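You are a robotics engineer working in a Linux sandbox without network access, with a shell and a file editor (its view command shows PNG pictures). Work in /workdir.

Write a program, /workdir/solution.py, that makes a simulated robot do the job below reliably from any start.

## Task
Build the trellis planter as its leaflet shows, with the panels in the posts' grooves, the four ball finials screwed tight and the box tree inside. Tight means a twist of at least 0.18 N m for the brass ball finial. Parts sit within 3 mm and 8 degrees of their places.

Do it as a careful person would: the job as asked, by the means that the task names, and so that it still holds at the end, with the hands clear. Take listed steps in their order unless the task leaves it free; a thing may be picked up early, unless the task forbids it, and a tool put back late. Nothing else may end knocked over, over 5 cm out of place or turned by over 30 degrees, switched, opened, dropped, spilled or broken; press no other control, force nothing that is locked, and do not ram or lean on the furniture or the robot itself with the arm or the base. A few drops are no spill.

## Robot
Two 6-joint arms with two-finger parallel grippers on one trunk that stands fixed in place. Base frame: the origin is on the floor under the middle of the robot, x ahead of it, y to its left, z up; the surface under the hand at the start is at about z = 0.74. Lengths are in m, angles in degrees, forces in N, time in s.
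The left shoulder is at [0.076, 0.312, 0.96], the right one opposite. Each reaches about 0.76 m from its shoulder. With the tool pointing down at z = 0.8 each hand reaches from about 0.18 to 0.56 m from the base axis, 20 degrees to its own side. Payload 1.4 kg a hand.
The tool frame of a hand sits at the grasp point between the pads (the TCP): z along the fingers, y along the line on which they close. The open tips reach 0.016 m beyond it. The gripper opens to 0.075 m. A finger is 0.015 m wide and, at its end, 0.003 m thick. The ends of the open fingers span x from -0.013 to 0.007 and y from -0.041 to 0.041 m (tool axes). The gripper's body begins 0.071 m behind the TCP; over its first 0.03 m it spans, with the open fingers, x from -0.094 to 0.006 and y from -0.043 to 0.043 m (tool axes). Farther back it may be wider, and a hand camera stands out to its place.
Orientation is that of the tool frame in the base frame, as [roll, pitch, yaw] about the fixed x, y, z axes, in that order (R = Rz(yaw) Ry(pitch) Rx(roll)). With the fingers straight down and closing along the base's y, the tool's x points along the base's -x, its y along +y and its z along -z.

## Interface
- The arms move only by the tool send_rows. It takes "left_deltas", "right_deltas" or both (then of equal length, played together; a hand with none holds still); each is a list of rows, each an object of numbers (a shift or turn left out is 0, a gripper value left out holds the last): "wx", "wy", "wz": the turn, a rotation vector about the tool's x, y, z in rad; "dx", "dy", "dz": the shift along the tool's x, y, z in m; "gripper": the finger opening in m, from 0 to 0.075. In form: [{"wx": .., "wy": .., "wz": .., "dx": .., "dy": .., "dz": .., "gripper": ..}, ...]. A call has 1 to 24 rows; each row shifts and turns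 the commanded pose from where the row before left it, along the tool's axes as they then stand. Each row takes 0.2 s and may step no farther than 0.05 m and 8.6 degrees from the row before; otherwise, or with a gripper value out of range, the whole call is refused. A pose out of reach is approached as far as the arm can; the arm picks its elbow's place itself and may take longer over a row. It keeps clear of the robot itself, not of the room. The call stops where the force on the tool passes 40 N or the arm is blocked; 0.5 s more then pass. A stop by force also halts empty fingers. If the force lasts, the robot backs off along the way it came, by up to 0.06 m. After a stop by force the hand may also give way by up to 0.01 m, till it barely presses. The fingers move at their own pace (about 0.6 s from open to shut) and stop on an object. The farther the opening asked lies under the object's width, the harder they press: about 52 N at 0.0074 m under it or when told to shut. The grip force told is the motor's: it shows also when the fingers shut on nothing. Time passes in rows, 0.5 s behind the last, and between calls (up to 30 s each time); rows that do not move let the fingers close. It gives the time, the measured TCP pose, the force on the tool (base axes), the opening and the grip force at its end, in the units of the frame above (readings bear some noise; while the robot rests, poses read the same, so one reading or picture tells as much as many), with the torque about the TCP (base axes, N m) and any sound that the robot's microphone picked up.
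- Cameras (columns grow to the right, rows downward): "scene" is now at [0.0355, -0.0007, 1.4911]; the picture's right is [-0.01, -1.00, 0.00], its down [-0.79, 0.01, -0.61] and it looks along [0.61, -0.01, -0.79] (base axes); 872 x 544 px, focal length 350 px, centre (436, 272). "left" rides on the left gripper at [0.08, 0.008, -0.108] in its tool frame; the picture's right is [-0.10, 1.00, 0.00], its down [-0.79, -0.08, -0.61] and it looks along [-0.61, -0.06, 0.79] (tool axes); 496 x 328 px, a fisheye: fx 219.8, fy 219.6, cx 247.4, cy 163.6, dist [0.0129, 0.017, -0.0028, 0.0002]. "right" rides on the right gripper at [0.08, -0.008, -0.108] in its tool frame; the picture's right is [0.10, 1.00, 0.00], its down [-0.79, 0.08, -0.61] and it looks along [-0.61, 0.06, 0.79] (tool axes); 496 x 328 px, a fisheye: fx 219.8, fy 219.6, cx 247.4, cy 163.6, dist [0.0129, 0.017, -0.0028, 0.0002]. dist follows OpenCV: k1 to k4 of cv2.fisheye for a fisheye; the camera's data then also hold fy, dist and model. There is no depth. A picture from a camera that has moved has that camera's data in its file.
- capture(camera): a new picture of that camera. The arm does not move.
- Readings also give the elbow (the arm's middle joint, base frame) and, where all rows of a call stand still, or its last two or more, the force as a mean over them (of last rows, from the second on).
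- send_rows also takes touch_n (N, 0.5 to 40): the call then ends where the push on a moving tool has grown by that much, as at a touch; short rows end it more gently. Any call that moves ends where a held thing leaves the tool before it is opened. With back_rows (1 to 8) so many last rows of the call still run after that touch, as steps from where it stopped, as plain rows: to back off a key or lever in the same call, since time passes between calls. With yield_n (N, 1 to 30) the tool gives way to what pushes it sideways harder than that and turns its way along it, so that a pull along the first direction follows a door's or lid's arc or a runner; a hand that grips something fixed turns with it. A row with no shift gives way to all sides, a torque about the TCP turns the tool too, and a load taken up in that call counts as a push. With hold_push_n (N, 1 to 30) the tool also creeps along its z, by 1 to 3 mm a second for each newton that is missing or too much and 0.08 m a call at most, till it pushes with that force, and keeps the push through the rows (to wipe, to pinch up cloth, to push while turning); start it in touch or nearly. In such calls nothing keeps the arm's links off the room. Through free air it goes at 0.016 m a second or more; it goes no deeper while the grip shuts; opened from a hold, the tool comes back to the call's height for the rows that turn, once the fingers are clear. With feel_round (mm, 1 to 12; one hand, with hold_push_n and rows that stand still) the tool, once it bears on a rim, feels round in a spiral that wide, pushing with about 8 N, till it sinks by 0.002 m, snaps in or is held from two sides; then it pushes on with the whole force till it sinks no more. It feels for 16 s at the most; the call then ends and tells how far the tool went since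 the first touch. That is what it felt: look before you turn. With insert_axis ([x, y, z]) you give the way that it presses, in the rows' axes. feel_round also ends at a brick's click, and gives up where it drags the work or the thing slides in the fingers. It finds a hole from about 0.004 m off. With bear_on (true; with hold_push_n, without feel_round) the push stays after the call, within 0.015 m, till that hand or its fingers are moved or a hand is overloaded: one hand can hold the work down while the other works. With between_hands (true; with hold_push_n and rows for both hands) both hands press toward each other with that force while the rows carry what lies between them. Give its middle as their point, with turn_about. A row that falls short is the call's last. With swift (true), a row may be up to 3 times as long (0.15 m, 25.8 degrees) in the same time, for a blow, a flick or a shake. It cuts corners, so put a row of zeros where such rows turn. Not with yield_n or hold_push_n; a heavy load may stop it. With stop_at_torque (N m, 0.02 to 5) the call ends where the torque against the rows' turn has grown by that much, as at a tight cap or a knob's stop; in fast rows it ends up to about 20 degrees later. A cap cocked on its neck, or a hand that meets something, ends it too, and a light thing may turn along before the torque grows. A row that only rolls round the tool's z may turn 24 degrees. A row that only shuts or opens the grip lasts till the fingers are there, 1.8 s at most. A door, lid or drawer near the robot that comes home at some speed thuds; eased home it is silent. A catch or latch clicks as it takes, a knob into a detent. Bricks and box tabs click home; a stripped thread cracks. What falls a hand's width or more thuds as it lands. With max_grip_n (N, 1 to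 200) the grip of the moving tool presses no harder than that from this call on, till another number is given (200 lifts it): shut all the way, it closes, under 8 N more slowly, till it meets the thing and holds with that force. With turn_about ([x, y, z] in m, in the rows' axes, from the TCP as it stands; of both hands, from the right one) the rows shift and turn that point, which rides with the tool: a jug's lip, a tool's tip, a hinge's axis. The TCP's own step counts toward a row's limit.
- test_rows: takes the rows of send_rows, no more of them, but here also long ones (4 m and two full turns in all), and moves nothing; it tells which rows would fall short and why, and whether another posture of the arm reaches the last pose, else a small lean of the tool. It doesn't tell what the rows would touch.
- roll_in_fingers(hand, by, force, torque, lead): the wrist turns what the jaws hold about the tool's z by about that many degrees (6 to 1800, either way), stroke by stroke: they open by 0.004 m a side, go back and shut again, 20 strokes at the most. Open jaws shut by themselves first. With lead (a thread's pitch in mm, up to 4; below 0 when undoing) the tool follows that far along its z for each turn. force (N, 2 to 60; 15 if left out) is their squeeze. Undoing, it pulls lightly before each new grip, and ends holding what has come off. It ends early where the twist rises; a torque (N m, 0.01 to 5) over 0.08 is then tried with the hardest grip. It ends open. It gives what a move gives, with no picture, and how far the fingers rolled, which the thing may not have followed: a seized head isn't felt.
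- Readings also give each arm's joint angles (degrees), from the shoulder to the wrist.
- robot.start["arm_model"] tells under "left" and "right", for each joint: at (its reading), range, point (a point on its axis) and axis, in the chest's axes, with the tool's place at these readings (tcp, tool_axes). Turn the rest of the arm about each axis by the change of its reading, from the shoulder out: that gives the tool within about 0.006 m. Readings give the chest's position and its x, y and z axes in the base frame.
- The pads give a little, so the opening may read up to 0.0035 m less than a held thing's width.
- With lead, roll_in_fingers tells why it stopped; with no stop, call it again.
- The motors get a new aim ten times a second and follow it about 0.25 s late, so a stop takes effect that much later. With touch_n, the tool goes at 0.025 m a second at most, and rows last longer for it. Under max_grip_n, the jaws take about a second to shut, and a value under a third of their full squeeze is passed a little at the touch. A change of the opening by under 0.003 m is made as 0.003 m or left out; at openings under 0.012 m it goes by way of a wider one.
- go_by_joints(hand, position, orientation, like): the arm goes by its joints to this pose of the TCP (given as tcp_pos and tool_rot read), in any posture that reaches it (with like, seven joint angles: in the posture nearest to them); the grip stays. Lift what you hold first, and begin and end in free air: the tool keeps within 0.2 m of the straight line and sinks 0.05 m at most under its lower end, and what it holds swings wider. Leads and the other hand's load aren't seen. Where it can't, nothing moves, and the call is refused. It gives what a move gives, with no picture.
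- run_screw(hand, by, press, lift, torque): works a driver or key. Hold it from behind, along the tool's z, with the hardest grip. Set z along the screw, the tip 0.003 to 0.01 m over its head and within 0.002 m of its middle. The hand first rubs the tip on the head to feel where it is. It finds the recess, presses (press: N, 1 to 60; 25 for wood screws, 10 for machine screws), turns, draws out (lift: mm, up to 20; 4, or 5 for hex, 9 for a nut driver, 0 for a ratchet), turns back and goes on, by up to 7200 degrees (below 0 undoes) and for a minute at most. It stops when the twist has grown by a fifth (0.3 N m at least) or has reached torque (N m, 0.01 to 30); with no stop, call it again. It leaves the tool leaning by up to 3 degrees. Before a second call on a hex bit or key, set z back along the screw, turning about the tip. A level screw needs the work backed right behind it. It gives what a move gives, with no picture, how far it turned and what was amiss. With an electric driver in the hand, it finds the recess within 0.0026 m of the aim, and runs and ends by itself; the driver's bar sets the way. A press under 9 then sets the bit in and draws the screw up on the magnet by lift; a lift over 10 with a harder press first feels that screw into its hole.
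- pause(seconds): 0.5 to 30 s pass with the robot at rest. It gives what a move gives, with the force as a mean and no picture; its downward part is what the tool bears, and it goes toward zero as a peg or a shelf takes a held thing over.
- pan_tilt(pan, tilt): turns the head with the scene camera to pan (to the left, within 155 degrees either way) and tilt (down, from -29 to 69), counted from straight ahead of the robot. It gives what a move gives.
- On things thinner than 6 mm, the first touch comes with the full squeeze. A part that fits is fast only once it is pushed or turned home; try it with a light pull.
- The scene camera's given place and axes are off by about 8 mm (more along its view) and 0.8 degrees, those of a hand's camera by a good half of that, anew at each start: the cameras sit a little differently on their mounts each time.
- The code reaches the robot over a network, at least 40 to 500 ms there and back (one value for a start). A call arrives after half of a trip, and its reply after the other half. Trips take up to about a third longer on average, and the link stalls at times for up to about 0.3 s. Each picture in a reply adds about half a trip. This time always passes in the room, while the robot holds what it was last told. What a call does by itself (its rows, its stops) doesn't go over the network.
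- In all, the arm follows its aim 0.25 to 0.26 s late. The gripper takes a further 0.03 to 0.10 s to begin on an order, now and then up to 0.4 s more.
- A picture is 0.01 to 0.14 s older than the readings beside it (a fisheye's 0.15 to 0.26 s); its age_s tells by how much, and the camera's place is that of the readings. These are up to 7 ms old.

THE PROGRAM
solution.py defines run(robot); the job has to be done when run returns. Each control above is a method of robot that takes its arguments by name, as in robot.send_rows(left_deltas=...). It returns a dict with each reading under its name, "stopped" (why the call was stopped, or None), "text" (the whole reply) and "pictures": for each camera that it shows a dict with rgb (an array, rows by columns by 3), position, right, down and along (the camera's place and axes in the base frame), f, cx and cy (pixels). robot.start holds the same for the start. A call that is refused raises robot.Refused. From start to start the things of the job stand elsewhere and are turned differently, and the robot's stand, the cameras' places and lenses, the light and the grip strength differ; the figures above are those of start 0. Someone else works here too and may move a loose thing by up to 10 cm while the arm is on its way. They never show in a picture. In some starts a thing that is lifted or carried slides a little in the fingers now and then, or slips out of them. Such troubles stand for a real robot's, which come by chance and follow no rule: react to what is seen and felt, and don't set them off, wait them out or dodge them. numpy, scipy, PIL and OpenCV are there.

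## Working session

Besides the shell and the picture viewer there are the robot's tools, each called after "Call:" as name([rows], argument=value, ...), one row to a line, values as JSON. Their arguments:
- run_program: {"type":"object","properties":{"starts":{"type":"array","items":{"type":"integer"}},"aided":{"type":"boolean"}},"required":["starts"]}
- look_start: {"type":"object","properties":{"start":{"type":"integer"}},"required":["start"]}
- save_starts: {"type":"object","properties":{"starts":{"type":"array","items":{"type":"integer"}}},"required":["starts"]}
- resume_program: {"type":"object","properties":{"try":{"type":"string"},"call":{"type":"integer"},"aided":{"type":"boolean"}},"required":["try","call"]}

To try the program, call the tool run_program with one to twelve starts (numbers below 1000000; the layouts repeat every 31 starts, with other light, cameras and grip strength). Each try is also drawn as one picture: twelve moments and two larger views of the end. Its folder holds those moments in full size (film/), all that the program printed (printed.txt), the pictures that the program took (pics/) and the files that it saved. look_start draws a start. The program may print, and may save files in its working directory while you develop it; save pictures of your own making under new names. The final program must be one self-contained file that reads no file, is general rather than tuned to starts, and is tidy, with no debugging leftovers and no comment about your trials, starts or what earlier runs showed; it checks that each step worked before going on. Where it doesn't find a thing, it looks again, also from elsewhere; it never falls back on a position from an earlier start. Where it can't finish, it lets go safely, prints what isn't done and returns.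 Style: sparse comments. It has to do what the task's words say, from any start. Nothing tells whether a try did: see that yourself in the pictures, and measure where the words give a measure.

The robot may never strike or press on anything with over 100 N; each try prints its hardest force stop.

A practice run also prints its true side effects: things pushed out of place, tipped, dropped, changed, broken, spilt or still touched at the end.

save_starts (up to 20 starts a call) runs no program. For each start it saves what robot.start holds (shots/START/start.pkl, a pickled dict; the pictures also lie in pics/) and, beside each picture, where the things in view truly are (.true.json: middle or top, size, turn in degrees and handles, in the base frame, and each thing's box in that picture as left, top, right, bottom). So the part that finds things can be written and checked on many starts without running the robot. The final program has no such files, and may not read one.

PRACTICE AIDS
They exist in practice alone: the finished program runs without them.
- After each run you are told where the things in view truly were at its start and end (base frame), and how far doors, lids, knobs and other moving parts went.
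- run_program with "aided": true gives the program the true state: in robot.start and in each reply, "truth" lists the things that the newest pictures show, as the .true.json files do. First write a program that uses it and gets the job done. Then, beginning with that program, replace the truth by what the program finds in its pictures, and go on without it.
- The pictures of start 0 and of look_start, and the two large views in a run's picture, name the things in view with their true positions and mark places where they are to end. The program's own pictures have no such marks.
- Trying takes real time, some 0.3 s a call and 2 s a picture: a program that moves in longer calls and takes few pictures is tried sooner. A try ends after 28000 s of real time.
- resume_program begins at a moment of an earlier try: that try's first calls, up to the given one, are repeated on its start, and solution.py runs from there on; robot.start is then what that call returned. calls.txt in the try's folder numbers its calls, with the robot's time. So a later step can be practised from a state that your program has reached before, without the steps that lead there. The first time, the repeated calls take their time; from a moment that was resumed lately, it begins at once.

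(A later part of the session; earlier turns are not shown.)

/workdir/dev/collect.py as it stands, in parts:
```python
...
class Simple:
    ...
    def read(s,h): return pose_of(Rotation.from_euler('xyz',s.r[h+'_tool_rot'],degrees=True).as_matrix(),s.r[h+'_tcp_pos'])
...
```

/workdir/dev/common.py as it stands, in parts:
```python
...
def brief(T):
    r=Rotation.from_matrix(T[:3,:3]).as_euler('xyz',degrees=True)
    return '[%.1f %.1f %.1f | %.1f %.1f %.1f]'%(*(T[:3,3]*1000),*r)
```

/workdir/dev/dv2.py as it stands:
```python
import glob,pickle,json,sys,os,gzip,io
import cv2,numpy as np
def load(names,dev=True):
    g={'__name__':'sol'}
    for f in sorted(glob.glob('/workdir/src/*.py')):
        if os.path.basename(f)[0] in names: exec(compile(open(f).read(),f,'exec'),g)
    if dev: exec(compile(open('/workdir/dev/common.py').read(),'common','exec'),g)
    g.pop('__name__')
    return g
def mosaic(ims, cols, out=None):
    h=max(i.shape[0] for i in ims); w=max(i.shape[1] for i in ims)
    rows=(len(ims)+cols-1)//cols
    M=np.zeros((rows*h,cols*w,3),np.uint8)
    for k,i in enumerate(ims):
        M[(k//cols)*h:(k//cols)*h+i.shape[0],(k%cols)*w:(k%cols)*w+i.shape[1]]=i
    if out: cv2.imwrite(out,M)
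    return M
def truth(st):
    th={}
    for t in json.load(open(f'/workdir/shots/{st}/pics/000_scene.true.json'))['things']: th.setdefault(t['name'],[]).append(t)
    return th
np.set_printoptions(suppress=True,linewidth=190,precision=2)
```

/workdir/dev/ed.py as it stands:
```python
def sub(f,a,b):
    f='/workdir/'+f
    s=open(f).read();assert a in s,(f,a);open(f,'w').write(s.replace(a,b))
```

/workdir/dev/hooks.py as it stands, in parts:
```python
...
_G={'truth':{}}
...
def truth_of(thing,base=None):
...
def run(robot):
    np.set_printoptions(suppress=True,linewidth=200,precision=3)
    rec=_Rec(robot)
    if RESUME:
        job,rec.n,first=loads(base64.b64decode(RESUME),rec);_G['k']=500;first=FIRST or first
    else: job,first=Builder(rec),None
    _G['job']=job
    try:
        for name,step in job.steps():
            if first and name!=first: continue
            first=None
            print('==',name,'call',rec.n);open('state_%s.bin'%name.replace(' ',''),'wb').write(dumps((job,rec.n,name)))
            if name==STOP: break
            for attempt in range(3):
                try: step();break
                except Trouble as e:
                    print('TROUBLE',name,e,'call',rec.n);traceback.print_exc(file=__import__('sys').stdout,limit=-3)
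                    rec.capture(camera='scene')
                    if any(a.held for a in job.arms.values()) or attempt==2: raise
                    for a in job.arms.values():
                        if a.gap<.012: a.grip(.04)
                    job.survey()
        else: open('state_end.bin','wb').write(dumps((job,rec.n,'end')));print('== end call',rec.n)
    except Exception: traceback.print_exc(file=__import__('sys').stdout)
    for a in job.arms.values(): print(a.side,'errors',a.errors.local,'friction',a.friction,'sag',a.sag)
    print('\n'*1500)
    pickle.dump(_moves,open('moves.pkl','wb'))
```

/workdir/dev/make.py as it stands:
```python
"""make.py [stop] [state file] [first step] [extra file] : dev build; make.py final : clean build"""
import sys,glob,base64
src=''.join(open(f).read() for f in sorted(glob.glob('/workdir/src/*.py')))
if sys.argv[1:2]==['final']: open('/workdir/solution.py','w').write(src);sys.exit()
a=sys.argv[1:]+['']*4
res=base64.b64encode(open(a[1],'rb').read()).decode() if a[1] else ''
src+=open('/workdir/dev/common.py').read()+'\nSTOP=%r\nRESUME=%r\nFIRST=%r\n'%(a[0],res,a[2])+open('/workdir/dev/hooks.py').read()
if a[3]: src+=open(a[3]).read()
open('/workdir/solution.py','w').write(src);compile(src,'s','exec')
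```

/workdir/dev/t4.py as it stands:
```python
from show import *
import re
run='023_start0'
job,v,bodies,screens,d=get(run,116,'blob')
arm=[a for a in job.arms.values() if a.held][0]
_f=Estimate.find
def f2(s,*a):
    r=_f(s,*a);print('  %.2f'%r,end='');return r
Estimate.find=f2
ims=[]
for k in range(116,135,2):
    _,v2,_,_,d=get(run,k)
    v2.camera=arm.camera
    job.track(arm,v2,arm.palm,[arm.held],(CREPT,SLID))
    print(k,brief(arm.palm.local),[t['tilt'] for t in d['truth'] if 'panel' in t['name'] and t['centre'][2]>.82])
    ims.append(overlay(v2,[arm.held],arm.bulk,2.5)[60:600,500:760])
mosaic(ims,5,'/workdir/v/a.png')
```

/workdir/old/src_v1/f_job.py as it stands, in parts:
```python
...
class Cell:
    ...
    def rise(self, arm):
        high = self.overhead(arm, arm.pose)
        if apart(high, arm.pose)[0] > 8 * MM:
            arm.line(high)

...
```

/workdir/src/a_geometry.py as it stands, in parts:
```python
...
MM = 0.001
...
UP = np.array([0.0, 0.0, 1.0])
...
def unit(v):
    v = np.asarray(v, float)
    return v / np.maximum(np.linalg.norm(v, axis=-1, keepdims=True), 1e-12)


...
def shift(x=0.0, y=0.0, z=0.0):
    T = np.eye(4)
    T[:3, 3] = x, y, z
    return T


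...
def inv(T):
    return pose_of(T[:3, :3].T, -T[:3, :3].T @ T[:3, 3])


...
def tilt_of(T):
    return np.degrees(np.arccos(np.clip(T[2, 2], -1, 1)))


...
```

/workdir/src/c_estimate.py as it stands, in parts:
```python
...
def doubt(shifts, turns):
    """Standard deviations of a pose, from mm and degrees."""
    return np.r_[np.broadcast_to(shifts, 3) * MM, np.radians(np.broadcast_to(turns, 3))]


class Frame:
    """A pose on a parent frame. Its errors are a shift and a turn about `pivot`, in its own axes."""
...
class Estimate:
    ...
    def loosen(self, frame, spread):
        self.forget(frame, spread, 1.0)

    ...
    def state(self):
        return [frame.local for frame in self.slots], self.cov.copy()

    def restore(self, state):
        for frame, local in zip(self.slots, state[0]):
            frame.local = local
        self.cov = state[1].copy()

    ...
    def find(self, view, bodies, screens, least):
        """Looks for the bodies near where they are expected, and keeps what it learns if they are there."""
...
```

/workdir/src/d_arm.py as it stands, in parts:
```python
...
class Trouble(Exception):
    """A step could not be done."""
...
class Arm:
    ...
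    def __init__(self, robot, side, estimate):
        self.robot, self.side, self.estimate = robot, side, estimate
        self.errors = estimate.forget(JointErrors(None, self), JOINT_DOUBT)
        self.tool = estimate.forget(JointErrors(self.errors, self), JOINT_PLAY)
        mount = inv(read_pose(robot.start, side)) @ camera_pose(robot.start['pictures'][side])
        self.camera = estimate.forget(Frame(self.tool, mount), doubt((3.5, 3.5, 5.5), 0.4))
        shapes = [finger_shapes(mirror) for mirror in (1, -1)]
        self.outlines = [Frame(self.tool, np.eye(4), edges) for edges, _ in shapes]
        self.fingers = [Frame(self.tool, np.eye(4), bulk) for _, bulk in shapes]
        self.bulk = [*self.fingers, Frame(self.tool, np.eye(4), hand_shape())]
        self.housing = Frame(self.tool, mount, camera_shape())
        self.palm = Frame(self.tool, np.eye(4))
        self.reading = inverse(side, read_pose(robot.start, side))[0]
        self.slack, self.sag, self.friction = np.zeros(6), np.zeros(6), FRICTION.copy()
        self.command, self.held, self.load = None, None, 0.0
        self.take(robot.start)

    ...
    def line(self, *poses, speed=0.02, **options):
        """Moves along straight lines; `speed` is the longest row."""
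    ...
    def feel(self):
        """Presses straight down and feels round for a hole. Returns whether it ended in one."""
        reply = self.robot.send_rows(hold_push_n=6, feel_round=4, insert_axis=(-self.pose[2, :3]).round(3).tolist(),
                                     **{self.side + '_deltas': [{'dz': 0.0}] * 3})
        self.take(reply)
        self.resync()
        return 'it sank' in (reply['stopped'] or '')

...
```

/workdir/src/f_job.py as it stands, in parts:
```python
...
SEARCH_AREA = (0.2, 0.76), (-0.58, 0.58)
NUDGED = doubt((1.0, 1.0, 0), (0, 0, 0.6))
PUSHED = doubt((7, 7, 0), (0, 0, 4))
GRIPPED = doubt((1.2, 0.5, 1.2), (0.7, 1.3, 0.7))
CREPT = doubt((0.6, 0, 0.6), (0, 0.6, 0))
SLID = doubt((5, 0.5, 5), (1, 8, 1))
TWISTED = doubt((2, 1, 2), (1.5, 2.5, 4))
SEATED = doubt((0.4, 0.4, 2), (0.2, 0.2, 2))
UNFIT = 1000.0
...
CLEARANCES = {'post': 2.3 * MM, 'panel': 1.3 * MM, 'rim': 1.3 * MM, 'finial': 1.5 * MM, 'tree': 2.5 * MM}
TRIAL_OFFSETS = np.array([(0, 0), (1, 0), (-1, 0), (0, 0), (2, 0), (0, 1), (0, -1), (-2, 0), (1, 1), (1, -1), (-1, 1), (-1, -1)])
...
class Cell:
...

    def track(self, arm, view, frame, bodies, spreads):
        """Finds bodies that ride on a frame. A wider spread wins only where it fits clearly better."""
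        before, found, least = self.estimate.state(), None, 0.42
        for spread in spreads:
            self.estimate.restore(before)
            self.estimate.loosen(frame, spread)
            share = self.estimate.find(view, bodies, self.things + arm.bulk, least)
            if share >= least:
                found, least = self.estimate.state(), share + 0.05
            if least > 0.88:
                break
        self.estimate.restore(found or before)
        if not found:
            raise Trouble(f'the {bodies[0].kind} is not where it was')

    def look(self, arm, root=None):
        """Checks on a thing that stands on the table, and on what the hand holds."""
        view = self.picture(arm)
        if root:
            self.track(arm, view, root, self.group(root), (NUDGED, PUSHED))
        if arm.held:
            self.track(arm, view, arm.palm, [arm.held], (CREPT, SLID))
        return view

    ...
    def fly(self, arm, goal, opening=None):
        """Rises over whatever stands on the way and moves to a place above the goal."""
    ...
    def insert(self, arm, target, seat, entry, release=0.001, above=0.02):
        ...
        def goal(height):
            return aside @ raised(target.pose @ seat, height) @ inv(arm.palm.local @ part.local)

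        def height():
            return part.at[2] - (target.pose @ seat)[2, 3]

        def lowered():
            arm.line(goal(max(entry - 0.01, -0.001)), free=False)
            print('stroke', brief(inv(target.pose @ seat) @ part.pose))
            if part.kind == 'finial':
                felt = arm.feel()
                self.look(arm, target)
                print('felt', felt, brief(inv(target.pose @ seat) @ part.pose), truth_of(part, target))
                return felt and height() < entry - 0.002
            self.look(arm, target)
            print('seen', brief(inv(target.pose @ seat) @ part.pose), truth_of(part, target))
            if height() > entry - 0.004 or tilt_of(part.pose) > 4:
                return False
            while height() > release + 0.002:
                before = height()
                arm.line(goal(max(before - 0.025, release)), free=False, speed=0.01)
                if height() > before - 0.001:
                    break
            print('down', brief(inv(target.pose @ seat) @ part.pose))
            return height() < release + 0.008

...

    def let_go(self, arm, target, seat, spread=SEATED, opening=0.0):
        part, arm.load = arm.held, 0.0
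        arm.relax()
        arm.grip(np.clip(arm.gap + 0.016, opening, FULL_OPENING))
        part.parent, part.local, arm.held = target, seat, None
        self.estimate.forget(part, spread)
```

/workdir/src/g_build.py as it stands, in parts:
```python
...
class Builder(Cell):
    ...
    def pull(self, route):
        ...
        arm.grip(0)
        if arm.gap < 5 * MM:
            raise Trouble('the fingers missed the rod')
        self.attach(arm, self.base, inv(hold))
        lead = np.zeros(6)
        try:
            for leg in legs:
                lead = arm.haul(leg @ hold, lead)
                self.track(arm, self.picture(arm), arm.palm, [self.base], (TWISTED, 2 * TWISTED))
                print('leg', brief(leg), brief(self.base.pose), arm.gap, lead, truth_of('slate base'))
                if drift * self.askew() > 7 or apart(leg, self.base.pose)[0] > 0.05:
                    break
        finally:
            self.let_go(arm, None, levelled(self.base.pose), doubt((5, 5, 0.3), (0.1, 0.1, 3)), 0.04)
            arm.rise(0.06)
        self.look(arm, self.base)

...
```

View /workdir/v/a.png

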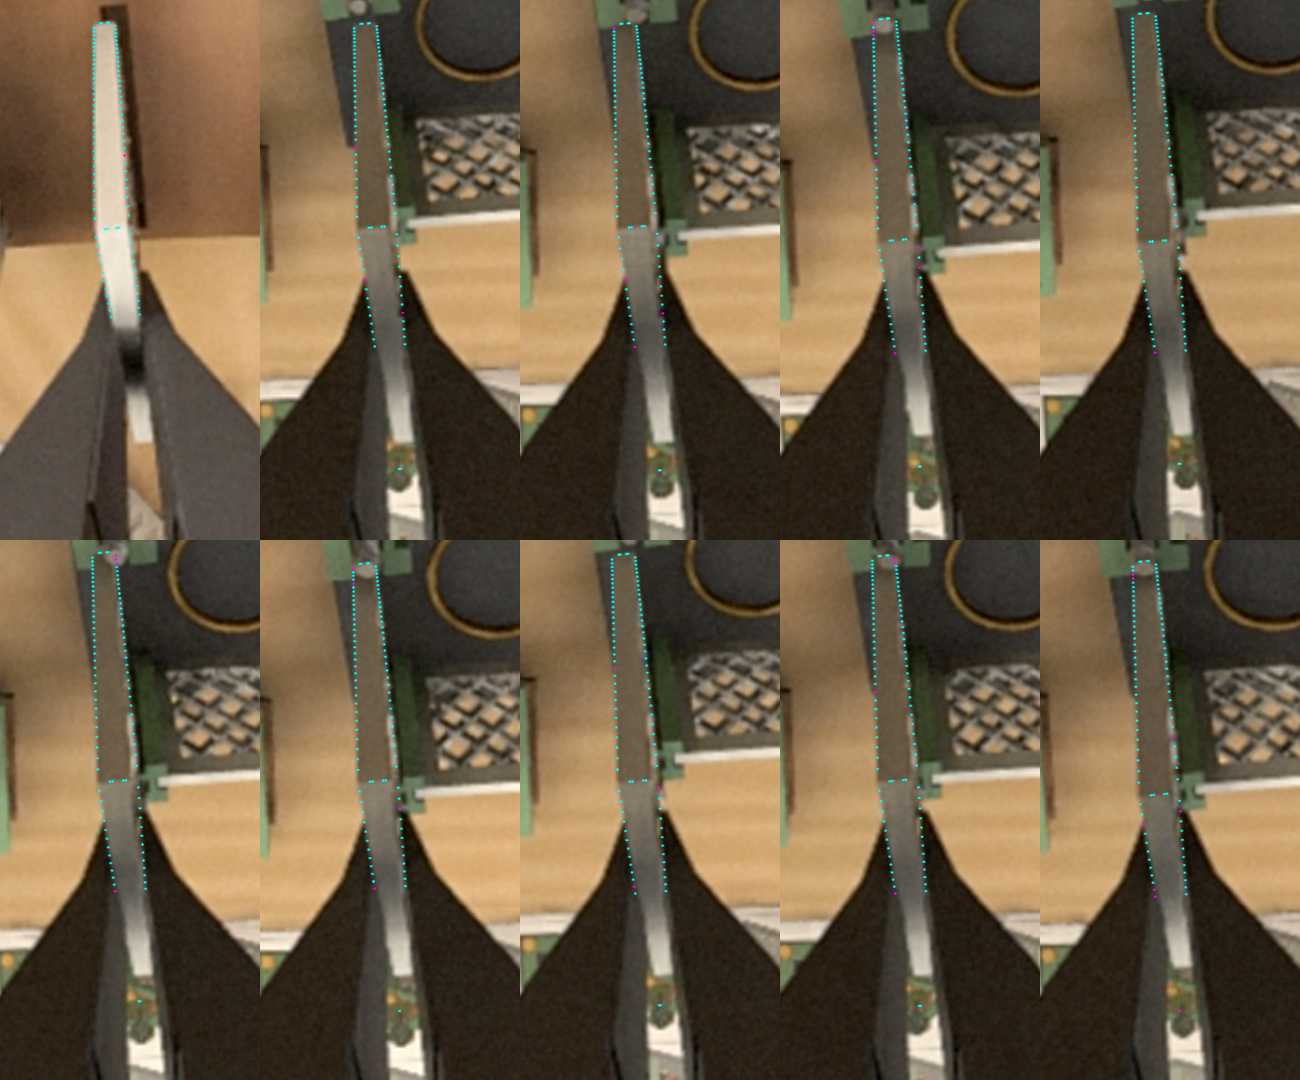

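```bash
cd /workdir/dev; python - <<'E'
from ed import sub
sub('src/f_job.py',"""    def track(self, arm, view, frame, bodies, spreads):
        \"\"\"Finds bodies that ride on a frame. A wider spread wins only where it fits clearly better.\"\"\"
        before, found, least = self.estimate.state(), None, 0.42
        for spread in spreads:
            self.estimate.restore(before)
            self.estimate.loosen(frame, spread)
            share = self.estimate.find(view, bodies, self.things + arm.bulk, least)
            if share >= least:
                found, least = self.estimate.state(), share + 0.05
            if least > 0.88:
                break
""","""    def track(self, arm, view, frame, bodies, cases):
        \"\"\"Finds bodies that ride on a frame. Each case is a spread of its moves and a toll for assuming it.\"\"\"
        before, found, best = self.estimate.state(), None, LEAST_AGREEMENT
        for spread, toll in cases:
            if best + toll < 0.93:
                self.estimate.restore(before)
                self.estimate.loosen(frame, spread)
                share = self.estimate.find(view, bodies, self.things + arm.bulk, best + toll)
                if share >= best + toll:
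                    found, best = self.estimate.state(), share - toll
""")
sub('src/f_job.py',"""NUDGED = doubt((1.0, 1.0, 0), (0, 0, 0.6))
PUSHED = doubt((7, 7, 0), (0, 0, 4))
""","""LEAST_AGREEMENT = 0.42
ON_TABLE = (doubt((1, 1, 0), (0, 0, 0.6)), 0.0), (doubt((7, 7, 0), (0, 0, 4)), 0.1)
IN_HAND = ((doubt((0.4, 0, 0.4), (0, 0.4, 0)), 0.0), (doubt((0.6, 0, 0.6), (0, 4, 0)), 0.03),
           (doubt((5, 0.5, 5), (1, 8, 1)), 0.17))
HAULED = (doubt((2, 1, 2), (1.5, 2.5, 4)), 0.0), (doubt((4, 2, 4), (3, 5, 8)), 0.08)
""")
sub('src/f_job.py',"""CREPT = doubt((0.6, 0, 0.6), (0, 0.6, 0))
SLID = doubt((5, 0.5, 5), (1, 8, 1))
TWISTED = doubt((2, 1, 2), (1.5, 2.5, 4))
""","")
sub('src/f_job.py',"(NUDGED, PUSHED)","ON_TABLE")
sub('src/f_job.py',"(CREPT, SLID)","IN_HAND")
sub('src/g_build.py',"(TWISTED, 2 * TWISTED)","HAULED")
sub('src/d_arm.py',"self.palm = Frame(self.tool, np.eye(4))","self.palm = Frame(self.tool, np.eye(4), pivot=(-3 * MM, 0, 7 * MM))")
sub('dev/t4.py',"(CREPT,SLID)","IN_HAND")
sub('dev/t4.py',"ims=[]","ims=[];arm.palm.pivot=shift(-.003,0,.007)")
E
python t4.py
```

```text
  0.90116 [-0.7 -0.2 -0.2 | -0.2 0.5 -0.1] []
  0.79  0.79118 [-0.7 -0.2 -0.1 | -0.1 0.4 -0.1] [1]
  0.76  0.79120 [-0.7 -0.2 -0.1 | -0.1 0.4 -0.0] [0]
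  0.68  0.81122 [-3.0 -0.2 -0.9 | -0.1 0.2 0.0] [3]
  0.60  0.75  0.88124 [-1.4 -0.2 -0.0 | -0.0 3.8 0.0] [3]
  0.79  0.79126 [-1.3 -0.3 0.2 | -0.0 4.0 0.0] [3]
  0.66  0.79  0.80128 [-2.4 -0.3 0.1 | -0.0 2.2 0.1] [3]
  0.65  0.75  0.86130 [-1.4 -0.3 0.6 | 0.0 4.2 0.1] [3]
  0.72  0.74  0.83132 [-1.6 -0.3 0.8 | 0.0 3.7 0.1] [2]
  0.62  0.79134 [-3.6 -0.3 -0.1 | 0.0 4.2 0.1] [5]
```

View /workdir/v/a.png

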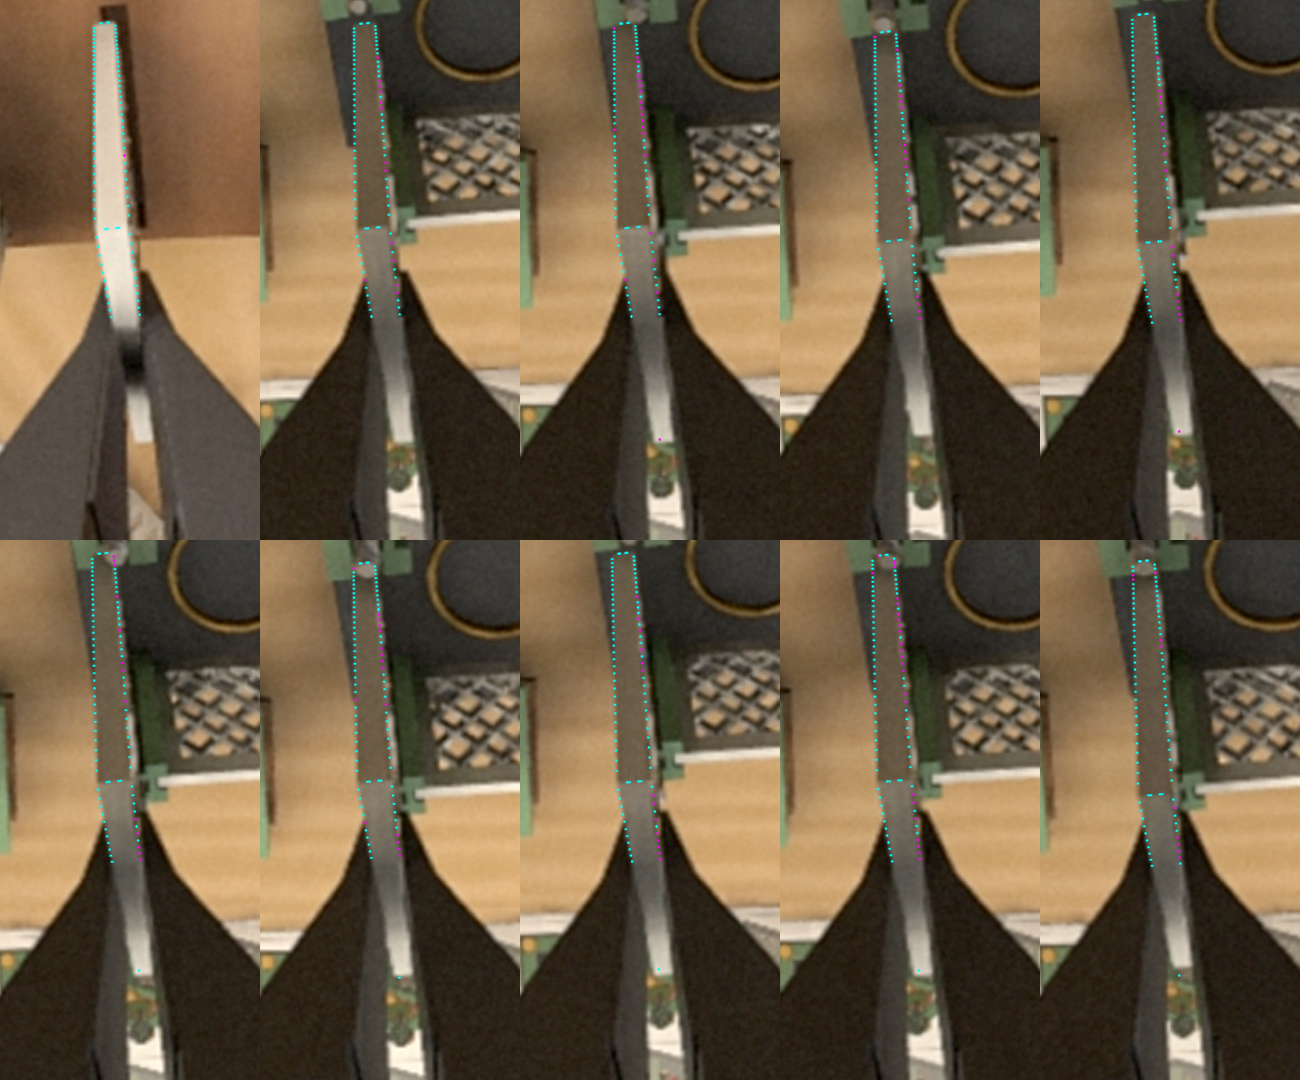

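```bash
cd /workdir; for s in 0 3 9 17 29; do echo "##### $s"; sed -n '/== post 1/,/== finial 1/p' /tmp/p$s.txt | grep -E '^(==|hover|seen|TROUBLE)' | awk '/^==/{printf "\n%s%s:",$2,$3;n=0} /^hover/{n++; if(n<4) {s=$0; sub(/^hover [^ ]+ [^ ]+ /,"",s); sub(/ \|[^]]*/,"",s); sub(/ yaw.*/,"",s); gsub(/ +/," ",s); printf "  H%s",s} else printf "."} /^seen/{if(n<4){s=$0; sub(/^seen /,"",s); sub(/ \|.*/,"",s); printf " ->%s]",s}} /^TROUBLE/{printf " %s",$0}'; echo; done | cut -c1-230
```

```text
##### 0

post1:  H[-1.8 -0.1 114.9] TRUE [-55.1 56. 142. ] ->[-0.1 0.3 95.4]
post2:  H[-0.4 0.1 114.7] TRUE [-55. -56.2 141. ] ->[0.2 -0.5 97.0]
post3:  H[1.0 -0.6 114.5] TRUE [ 57.2 -55.1 140. ] ->[-0.5 0.9 93.9]
post4:  H[0.4 -1.0 116.5] TRUE [ 55.1 57.2 143. ] ->[0.1 0.3 96.9]
panel1:  H[-1.1 1.2 94.7] TRUE [-54. 0.8 119.5] ->[0.5 1.0 75.9]
panel2:  H[0.3 -0.3 94.3] TRUE [ 0.9 56. 118.5] ->[-1.0 0.6 73.5]
panel3:  H[0.7 3.3 96.9] TRUE [ 60. -1.1 122.5] ->[-2.5 1.0 83.7]  H[-0.7 3.4 92.1] TRUE [ 60. -2.1 116.5] ->[-0.9 1.4 84.8]  H[1.2 1.2 95.2] TRUE [ 57.9 -4. 119.5] ->[-2.8 1.0 84.5]......... TROUBLE panel 3 the panel does not go 
##### 3

post1:  H[0.4 -0.5 114.0] TRUE [-54. -56. 140.] ->[-0.8 0.5 95.2]
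post2:  H[-1.5 0.2 112.6] TRUE [ 56. -57. 139.] ->[-2.2 2.1 105.8]  H[-0.6 -0.5 113.6] TRUE [ 57. -56. 140.] ->[-0.7 -1.7 92.5]
post3:  H[0.9 0.7 114.4] TRUE [-55. 54. 141.] ->[2.4 -0.0 106.0]  H[-2.2 -0.2 114.7] TRUE [-56. 57. 142.] ->[-2.0 0.4 96.6]
post4:  H[0.4 0.7 114.2] TRUE [ 55. 56. 140.] ->[-0.2 0.6 98.9]
panel1:  H[-0.2 0.7 95.9] TRUE [-56. 1. 119.5] ->[-0.4 -0.1 78.0]
panel2:  H[-0.2 -0.3 93.1] TRUE [ 1. -56. 117.5] ->[-0.2 -1.1 85.7]  H[1.2 -0.7 94.1] TRUE [ 3. -56. 118.5] ->[2.4 -0.6 84.6]  H[-2.0 -0.7 93.6] TRUE [ -0. -56. 117.5] ->[-1.6 -1.1 84.7]...
panel3:  H[0.2 -1.0 92.7] TRUE [ 1. 56. 116.5] ->[-0.7 -0.8 75.6]
panel4:  H[-1.3 0.2 93.8] TRUE [ 56. 1. 118.5] ->[-1.8 1.1 73.5]
rimcall:  H[0.7 0.1 29.7] TRUE [ -1. 1. 140.] ->[-0.4 -1.3 11.4]
finial1:
##### 9

post1:  H[-0.3 0.6 113.6] TRUE [-56.6 -54.2 140. ] ->[-0.5 0.4 97.1]
post2:  H[-0.0 -1.0 114.6] TRUE [ 55.1 -55.5 142. ] ->[-0.2 0.4 96.8]
post3:  H[0.3 0.7 114.4] TRUE [-55.1 55.5 141. ] ->[-0.8 0.5 97.3]
post4:  H[0.1 0.4 115.6] TRUE [ 55.4 56.1 142. ] ->[-1.1 -1.1 100.1]
panel1:  H[-0.8 -1.2 92.6] TRUE [ 0.2 55.3 117.5] ->[-2.0 -2.8 85.7]  H[0.9 -0.5 96.9] TRUE [ 1.1 56.4 121.5] ->[1.6 -0.1 77.0]
panel2:  H[-0.5 -0.3 95.4] TRUE [-55.4 1.2 119.5] ->[-0.5 -0.6 76.5]
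panel3:  H[-0.1 -0.1 93.8] TRUE [ 55.2 0.8 118.5] ->[-1.3 1.0 86.7]  H[0.7 -2.6 95.0] TRUE [ 58.1 2.1 119.5] ->[-0.8 -0.7 74.2]
panel4:  H[0.8 1.0 93.9] TRUE [ 0.9 -56.2 117.5] ->[0.8 -0.6 76.9]
rimcall:  H[-0.6 0.1 27.9] TRUE [ -0.9 -1.1 139. ] ->[-0.5 1.5 10.2]
finial1:
##### 17

post1:  H[-0.8 -1.3 114.4] TRUE [-57.1 54. 141. ] ->[2.3 -1.0 105.1]  H[-0.9 -2.0 112.6] TRUE [-57. 55. 139.] ->[-2.2 0.9 96.6]
post2:  H[-0.2 -0.6 113.9] TRUE [-56. -56. 140.] ->[0.4 0.1 96.9]
post3:  H[0.1 -0.7 113.5] TRUE [ 57. -56. 139.] ->[0.8 0.1 95.9]
post4:  H[-1.5 0.2 114.9] TRUE [ 58.9 53. 142. ] ->[-0.9 0.2 106.1]  H[0.2 -1.6 111.7] TRUE [ 56. 56. 138.] ->[0.1 -3.5 96.0]
panel1:  H[-0.2 0.6 94.8] TRUE [-55. -0. 120.5] ->[-0.5 1.0 76.7]
panel2:  H[-1.8 -0.3 95.2] TRUE [ 3. -56.1 120.5] ->[0.4 1.2 86.3]  H[-0.3 1.2 93.6] TRUE [ 1. -58. 118.5] ->[1.9 2.5 86.3]  H[2.2 0.1 93.5] TRUE [ -2. -57. 118.5] ->[3.6 0.5 84.8].
panel3:  H[0.9 -0.7 93.1] TRUE [ 56. -1. 115.5] ->[-0.8 -0.2 76.6]
panel4:  H[-1.4 0.4 94.2] TRUE [ 2. 56. 119.5] ->[-0.3 0.4 77.3]
rimcall:  H[-0.4 0.1 29.8] TRUE [ -1. -1. 141.] ->[0.2 -0.6 13.9]
finial1:
##### 29

post1:  H[0.3 -1.5 114.2] TRUE [-55.3 -56.7 140. ] ->[-0.2 -0.8 96.1]
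post2:  H[-2.1 -0.7 113.8] TRUE [ 56.2 -59.3 140. ] ->[-2.4 0.0 106.6]  H[-0.3 -1.6 111.1] TRUE [ 57.6 -56.4 136. ] ->[-0.6 -2.4 98.2]
post3:  H[0.2 0.3 115.5] TRUE [ 55.8 52.6 141. ] ->[0.3 0.2 98.3]
post4: TROUBLE post 4 the fingers do not get round the post call 212  H[0.1 0.9 115.8] TRUE [-54.9 53.1 142. ] ->[0.9 -0.7 106.9]  H[-1.4 -1.4 112.3] TRUE [-56.7 55.3 138. ] ->[-1.4 -0.0 95.2]
panel1:  H[-0.2 0.4 92.4] TRUE [ 0.9 56.3 116.5] ->[-0.0 0.5 76.9]
panel2:  H[-0.2 -0.3 93.5] TRUE [ 1. -57.6 115.5] ->[-1.4 0.2 74.3]
panel3:  H[-1.1 1.2 94.0] TRUE [ 55.4 0.2 116.5] ->[-1.4 0.9 75.9]
panel4:  H[-0.3 0.1 94.6] TRUE [-56.4 -0.1 118.5] ->[0.6 -0.4 76.2]
rimcall:  H[0.6 -0.0 29.7] TRUE [ 0. 0. 141.] ->[0.6 -0.2 12.3]
finial1:
```

```bash
cd /workdir/dev; python - <<'E'
from ed import sub
s=open('/workdir/src/f_job.py').read()
a=s.index("        def lowered():");b=s.index("    def let_go")
s=s[:a]+'''        def threaded():
            felt = arm.feel()
            self.look(arm, target, steady=True)
            print('felt', felt, brief(inv(target.pose @ seat) @ part.pose), truth_of(part, target))
            return abs(height()) < (0.0045 if felt else 0.0035)

        def lowered():
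            self.look(arm, target, steady=True)
            print('seen', brief(inv(target.pose @ seat) @ part.pose), truth_of(part, target))
            if height() > entry - 0.004 or tilt_of(part.pose) > 4:
                return False
            while height() > release + 0.002:
                before = height()
                arm.line(goal(max(before - 0.025, release)), free=False, speed=0.01)
                if height() > before - 0.001:
                    break
            print('down', brief(inv(target.pose @ seat) @ part.pose))
            return height() < release + 0.008

        self.fly(arm, goal(entry + above))
        arm.line(goal(entry + above))
        self.look(arm, target)
        ahead = unit((part.at - arm.camera.at) * [1, 1, 0])
        for along, across in TRIAL_OFFSETS * CLEARANCES[part.kind]:
            aside = shift(*along * ahead + across * np.cross(UP, ahead))
            arm.line(goal(entry + 0.011))
            self.look(arm, target, steady=True)
            print('hover %.1f %.1f' % (along / MM, across / MM), brief(inv(target.pose @ seat) @ part.pose), truth_of(part, target))
            arm.line(goal(entry + 0.004), goal(max(entry - 0.009, -0.001)), free=False)
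            if threaded() if part.kind == 'finial' else lowered():
                return self.let_go(arm, target, seat)
            arm.rise(entry + 0.022 - height(), free=False)
            self.look(arm, target)
        raise Trouble(f'the {part.kind} does not go in')

'''+s[b:]
open('/workdir/src/f_job.py','w').write(s)
sub('src/f_job.py','''    def look(self, arm, root=None):
        """Checks on a thing that stands on the table, and on what the hand holds."""''','''    def look(self, arm, root=None, steady=False):
        """Checks on a thing that stands on the table, and on what the hand holds."""''')
sub('src/f_job.py',"""        if arm.held:
            self.track(arm, view, arm.palm""","""        if arm.held and not (steady and arm.held.kind == 'panel'):
            self.track(arm, view, arm.palm""")
sub('dev/hooks.py',"""                    rec.capture(camera='scene')
""","""                    for c in ('scene','left','right'): rec.capture(camera=c)
                    print('gaps',[a.gap for a in job.arms.values()],'truth',[(t['name'][-8:],t['centre'],t['yaw'],t['tilt']) for t in _G['truth']])
""")
sub('dev/hooks.py',"""    print('\\n'*1500)
""","""    print('\\n'*1500)
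""")
E
grep -n "1500" hooks.py; python make.py; timeout 300 python dry.py 3 2>&1 | tail -3
```

```text
75:    print('\n'*1500)
    room = np.minimum(room, grid[:, 0] - 70 * MM - self.table_edge)
                            ~~~~~~~~~~~~~~~~~~~~~^~~~~~~~~~~~~~~~~
TypeError: unsupported operand type(s) for -: 'float' and 'NoneType'
```

```bash
cd /workdir/dev; cat dry.py | head -50; python - <<'E'
from ed import sub
sub('dev/hooks.py',"""    print('\\n'*1500)
""","""    print('='*1500);print('reached',name,'troubles',_G.get('troubles'))
""")
sub('dev/hooks.py',"""                    print('TROUBLE',name""","""                    _G.setdefault('troubles',[]).append(name+': '+str(e))
                    print('TROUBLE',name""")
E
```

```text
"""Kinematic dry run of the plans on all layouts."""
from dv2 import *
import time,traceback,contextlib
G=load('abcdefg');globals().update(G)
G['Trouble']=Trouble
class Fake:
    Refused=Exception
    def __init__(s,st):
        s.start=pickle.load(open(f'/workdir/shots/{st}/start.pkl','rb'));s.T={k:read_pose(s.start,k) for k in SIGN};s.gap={k:.075 for k in SIGN};s.n=0;s.worst=(1,'');s.job=None;s.body=99
    def reply(s):
        r=dict(stopped=None,text='');s.n+=1
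        for k in SIGN:
            r[k+'_tcp_pos']=s.T[k][:3,3];r[k+'_tool_rot']=Rotation.from_matrix(s.T[k][:3,:3]).as_euler('xyz',degrees=True);r[k+'_finger_gap']=s.gap[k]
        return r
    def go_by_joints(s,hand,position,orientation):
        s.T[hand]=pose_of(Rotation.from_euler('xyz',orientation,degrees=True).as_matrix(),position);return s.reply()
    def roll_in_fingers(s,**k):
        r=s.reply();r['fingers rolled']=k['by'];r['text']='rose to the torque';return r
    def send_rows(s,**k):
        if 'feel_round' in k: return dict(s.reply(),stopped='it sank')
        for side in SIGN:
            for row in k.get(side+'_deltas',[]):
                s.T[side]=s.T[side]@step_pose(np.array([row.get(x,0) for x in ROW_KEYS]))
                if 'gripper' in row: s.gap[side]=row['gripper'] or s.width
        return s.reply()
def dry(st,verbose=False,mod=None):
    R=Fake(st);job=Builder(R);th=truth(st);log=[]
    if os.path.exists(f'/workdir/dev/layouts.pkl'): th=pickle.load(open('/workdir/dev/layouts.pkl','rb'))[st]
    P=lambda t,z=TABLE,dy=0:standing(*t['centre'][:2],z,t['yaw']+dy)
    job.base.local=P(th['slate base'][0]);p=th['trellis panel'];job.rack.local=P(dict(centre=np.mean([t['centre'] for t in p],0),yaw=p[0]['yaw']),dy=90)@shift(y=-.13)
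    job.rest.local=P(th['square top rim'][0]);job.rim.local=raised(job.rest.local,.017);job.tree.local=P(th['potted box tree'][0])
    for f,t in zip(job.finials,th['brass ball finial']): f.local=P(t)
    for k in MASSES: MASSES[k]=1e-9
    job.scene=type('S',(),dict(near_edge=lambda s:.19))()
    job.picture=lambda arm:None;job.track=lambda *a:None;job.survey=lambda:None;job.calibrate=lambda a:None
    job.confirm=lambda arm,part,seat,lift=.045:arm.rise(lift)
    rf=job.reach_for
    def reach(arm,thing,*a,**k): R.width=WIDTHS.get(thing.kind,.008);job.target=thing;rf(arm,thing,*a,**k)
    job.reach_for=reach
    job.target=None;worst={}
    fo=Arm.follow
    def follow(self,path,**k):
        for q in list(path)[::2]:
            T=forward(self.side,q);m=self.margin(T)
            r=job.room(self,T,self.gap,[job.target,job.rest]+([job.base] if name=='base' else []))*1000
            if self.held:
                pts=apply(T@inv(self.pose),self.held.skin)
                if k.get('free',True) and np.linalg.norm(path[-1]-path[0])>25:
                    r=min([r]+[1000*t.shape.distance(apply(inv(t.pose),pts)) for t in job.things if t is not self.held and t.kind not in('rack','rest')])
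            w=worst.setdefault(name,[99,99]);w[0]=min(w[0],m);w[1]=min(w[1],r)
```

```bash
cd /workdir/dev; sed -i "s/job.scene=type('S',(),dict(near_edge=lambda s:.19))()/job.table_edge=.19/" dry.py; timeout 300 python dry.py 3 2>&1 | tail -3; python make.py
```

```text
down [-0.0 -0.0 1.0 | -0.0 -0.0 0.0]
== park
3 calls 352 base [0.32 0.02] pulls 0 |  |  
```

Call:
run_program(starts=[32,33,35,36,37,38,39,41,42,43], aided=true)

```text
start 32: the program ran to its end; ended at 1967 s after 665 calls; force stops 0; side effects: none; picture: runs/024_start32/film.png
truly, at the start (base frame, m): slate base middle [0.527, 0.024, 0.807], turned -92.0 degrees; grooved corner post middle [0.354, 0.257, 0.791], turned -115.0 degrees; trellis panel middle [0.41, 0.374, 0.792], turned -115.0 degrees; grooved corner post middle [0.406, 0.232, 0.791], turned -25.0 degrees; trellis panel middle [0.462, 0.35, 0.792], turned -115.0 degrees; grooved corner post middle [0.458, 0.207, 0.791], turned 65.0 degrees; trellis panel middle [0.514, 0.325, 0.792], turned -115.0 degrees; grooved corner post middle [0.511, 0.182, 0.791], turned 155.0 degrees; trellis panel middle [0.567, 0.3, 0.792], turned -115.0 degrees; square top rim middle [0.473, -0.174, 0.762], turned -80.0 degrees; potted box tree middle [0.67, -0.243, 0.838], turned -90.0 degrees; brass ball finial middle [0.297, -0.174, 0.756], turned -56.0 degrees; brass ball finial middle [0.413, -0.359, 0.756], turned -112.0 degrees; brass ball finial middle [0.535, -0.333, 0.756], turned -118.0 degrees; brass ball finial middle [0.51, -0.414, 0.756], turned -106.0 degrees; glass drip pan middle [0.433, 0.555, 0.75], turned -90.0 degrees
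truly, at the end (base frame, m): slate base middle [0.323, 0.027, 0.807], turned -89.0 degrees; grooved corner post middle [0.378, 0.085, 0.809], turned -179.0 degrees; trellis panel middle [0.322, 0.083, 0.808], turned -178.0 degrees; grooved corner post middle [0.266, 0.082, 0.809], turned -88.0 degrees; trellis panel middle [0.266, 0.025, 0.808], turned 91.0 degrees; grooved corner post middle [0.268, -0.03, 0.809], turned 2.0 degrees; trellis panel middle [0.379, 0.029, 0.808], turned 91.0 degrees; grooved corner post middle [0.381, -0.027, 0.809], turned 90.0 degrees; trellis panel middle [0.324, -0.028, 0.808], turned -178.0 degrees; square top rim middle [0.323, 0.027, 0.857], turned -89.0 degrees; potted box tree middle [0.67, -0.243, 0.838], turned -90.0 degrees; brass ball finial middle [0.269, -0.03, 0.878], turned -58.0 degrees; brass ball finial middle [0.381, -0.027, 0.884], turned -65.0 degrees; brass ball finial middle [0.266, 0.082, 0.884], turned -48.0 degrees; brass ball finial middle [0.378, 0.085, 0.884], turned -41.0 degrees; rim rest middle [0.473, -0.174, 0.748], turned -80.0 degrees
ox tree', [0.67, -0.243, 0.838], -90.0, 0), ('l finial', [0.269, -0.03, 0.878], -58.0, 0), ('l finial', [0.381, -0.027, 0.884], -65.0, 0), ('l finial', [0.266, 0.082, 0.884], -48.0, 0), ('l finial', [0.378, 0.085, 0.884], -41.0, 0), ('rim rest', [0.473, -0.174, 0.748], -80.0, 0)]
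Traceback (most recent call last):
  File "solution.py", line 1679, in run
    try: step();break
         ~~~~^^
  File "solution.py", line 1558, in tighten
    raise Trouble('the finial does not come tight')
<run_path>.Trouble: the finial does not come tight
left errors [ 0.749 -0.149  0.079 -0.969 -0.122  1.01 ] friction [0.444 1.24  0.885 0.614 0.616 0.594] sag [ 0.158 -0.005 -0.26   0.086  0.097  0.004]
right errors [-1.284 -0.039  0.473  1.441  0.667 -0.266] friction [0.6   1.126 0.848 0.585 0.667 0.55 ] sag [ 0.017 -0.255 -0.095 -0.069 -0.038 -0.019]
============================================================================================================================================================================================================================================================================================================================================================================================================================================================================================================================================================================================================================================================================================================================================================================================================================================================================================================================================================================================================================================================================================================================================================================================================================================================================================================================================================================================================================================================================================================================================================
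reached screw 1 troubles ['screw 1: the finial does not come tight', 'screw 1: the finial does not come tight', 'screw 1: the finial does not come tight']

start 33: the program ran to its end; ended at 217 s after 121 calls; force stops 0; side effects: none; picture: runs/024_start33/film.png
truly, at the start (base frame, m): slate base middle [0.545, 0.043, 0.807], turned -92.0 degrees; grooved corner post middle [0.315, 0.242, 0.791], turned -77.0 degrees; trellis panel middle [0.285, 0.369, 0.792], turned -77.0 degrees; grooved corner post middle [0.371, 0.256, 0.791], turned 13.0 degrees; trellis panel middle [0.342, 0.382, 0.792], turned -77.0 degrees; grooved corner post middle [0.428, 0.269, 0.791], turned 103.0 degrees; trellis panel middle [0.398, 0.396, 0.792], turned -77.0 degrees; grooved corner post middle [0.484, 0.282, 0.791], turned -167.0 degrees; trellis panel middle [0.455, 0.409, 0.792], turned -77.0 degrees; square top rim middle [0.422, -0.175, 0.762], turned -112.0 degrees; potted box tree middle [0.628, -0.133, 0.838], turned -92.0 degrees; brass ball finial middle [0.528, -0.31, 0.756], turned -108.0 degrees; brass ball finial middle [0.449, -0.416, 0.756], turned -73.0 degrees; brass ball finial middle [0.38, -0.324, 0.756], turned -115.0 degrees; brass ball finial middle [0.357, -0.377, 0.756], turned -77.0 degrees; rim rest middle [0.422, -0.175, 0.748], turned -112.0 degrees
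truly, at the end (base frame, m): slate base middle [0.331, 0.034, 0.807], turned -90.0 degrees; grooved corner post middle [0.276, 0.09, 0.809], turned -90.0 degrees; trellis panel middle [0.285, 0.369, 0.792], turned -77.0 degrees; grooved corner post middle [0.423, 0.234, 0.76], turned 48.0 degrees; trellis panel middle [0.342, 0.382, 0.792], turned -77.0 degrees; grooved corner post middle [0.428, 0.269, 0.791], turned 104.0 degrees; trellis panel middle [0.398, 0.396, 0.792], turned -77.0 degrees; grooved corner post middle [0.484, 0.282, 0.791], turned -167.0 degrees; trellis panel middle [0.455, 0.409, 0.792], turned -77.0 degrees; square top rim middle [0.422, -0.175, 0.762], turned -112.0 degrees; potted box tree middle [0.628, -0.133, 0.838], turned -92.0 degrees; brass ball finial middle [0.528, -0.31, 0.756], turned -108.0 degrees; brass ball finial middle [0.449, -0.416, 0.756], turned -73.0 degrees; brass ball finial middle [0.38, -0.324, 0.756], turned -115.0 degrees; brass ball finial middle [0.357, -0.377, 0.756], turned -77.0 degrees; panel rack middle [0.382, 0.335, 0.753], turned -77.0 degrees
~~^^^^^^^^^^^^^^^^^^^^^^^^^^^^^^^^^^^^^^^^^^^^^^^^^^^^
  File "solution.py", line 1273, in insert
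    self.fly(arm, goal(entry + above))
    ~~~~~~~~^^^^^^^^^^^^^^^^^^^^^^^^^^
  File "solution.py", line 1197, in fly
    arm.line(high)
    ~~~~~~~~^^^^^^
  File "solution.py", line 899, in line
    return self.follow([q for q, _ in solved], **options)
           ~~~~~~~~~~~^^^^^^^^^^^^^^^^^^^^^^^^^^^^^^^^^^^
  File "solution.py", line 1661, in _follow2
    r=_follow(self,path,**k)
  File "solution.py", line 882, in follow
    raise Trouble('the arm was stopped on its way')
<run_path>.Trouble: the arm was stopped on its way
left errors [ 1.126  0.253 -0.499  1.15   0.357 -7.149] friction [0.399 1.175 1.05  0.903 0.734 0.655] sag [ 0.032 -0.144 -0.174  0.036 -0.026  0.079]
right errors [-1.014  0.563 -0.488  3.704  0.885 -1.184] friction [0.4   1.149 0.962 0.778 0.708 0.623] sag [-0.027  0.03  -0.181 -0.019 -0.005 -0.022]
============================================================================================================================================================================================================================================================================================================================================================================================================================================================================================================================================================================================================================================================================================================================================================================================================================================================================================================================================================================================================================================================================================================================================================================================================================================================================================================================================================================================================================================================================================================================================================
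reached post 2 troubles ['post 2: the arm was stopped on its way']

start 35: the program ran to its end; ended at 2601 s after 673 calls; force stops 0; side effects: tp tree is still touched; picture: runs/024_start35/film.png
truly, at the start (base frame, m): slate base middle [0.545, -0.007, 0.807], turned -84.0 degrees; grooved corner post middle [0.433, 0.213, 0.791], turned -66.0 degrees; trellis panel middle [0.38, 0.332, 0.792], turned -66.0 degrees; grooved corner post middle [0.486, 0.237, 0.791], turned 24.0 degrees; trellis panel middle [0.433, 0.356, 0.792], turned -66.0 degrees; grooved corner post middle [0.539, 0.261, 0.791], turned 114.0 degrees; trellis panel middle [0.486, 0.38, 0.792], turned -66.0 degrees; grooved corner post middle [0.592, 0.285, 0.791], turned -156.0 degrees; trellis panel middle [0.538, 0.403, 0.792], turned -66.0 degrees; square top rim middle [0.531, -0.193, 0.762], turned -97.0 degrees; potted box tree middle [0.701, -0.218, 0.838], turned -76.0 degrees; brass ball finial middle [0.371, -0.301, 0.756], turned -101.0 degrees; brass ball finial middle [0.383, -0.373, 0.756], turned -117.0 degrees; brass ball finial middle [0.412, -0.244, 0.756], turned -84.0 degrees; brass ball finial middle [0.567, -0.361, 0.756], turned -109.0 degrees; glass drip pan middle [0.483, 0.555, 0.75], turned -90.0 degrees
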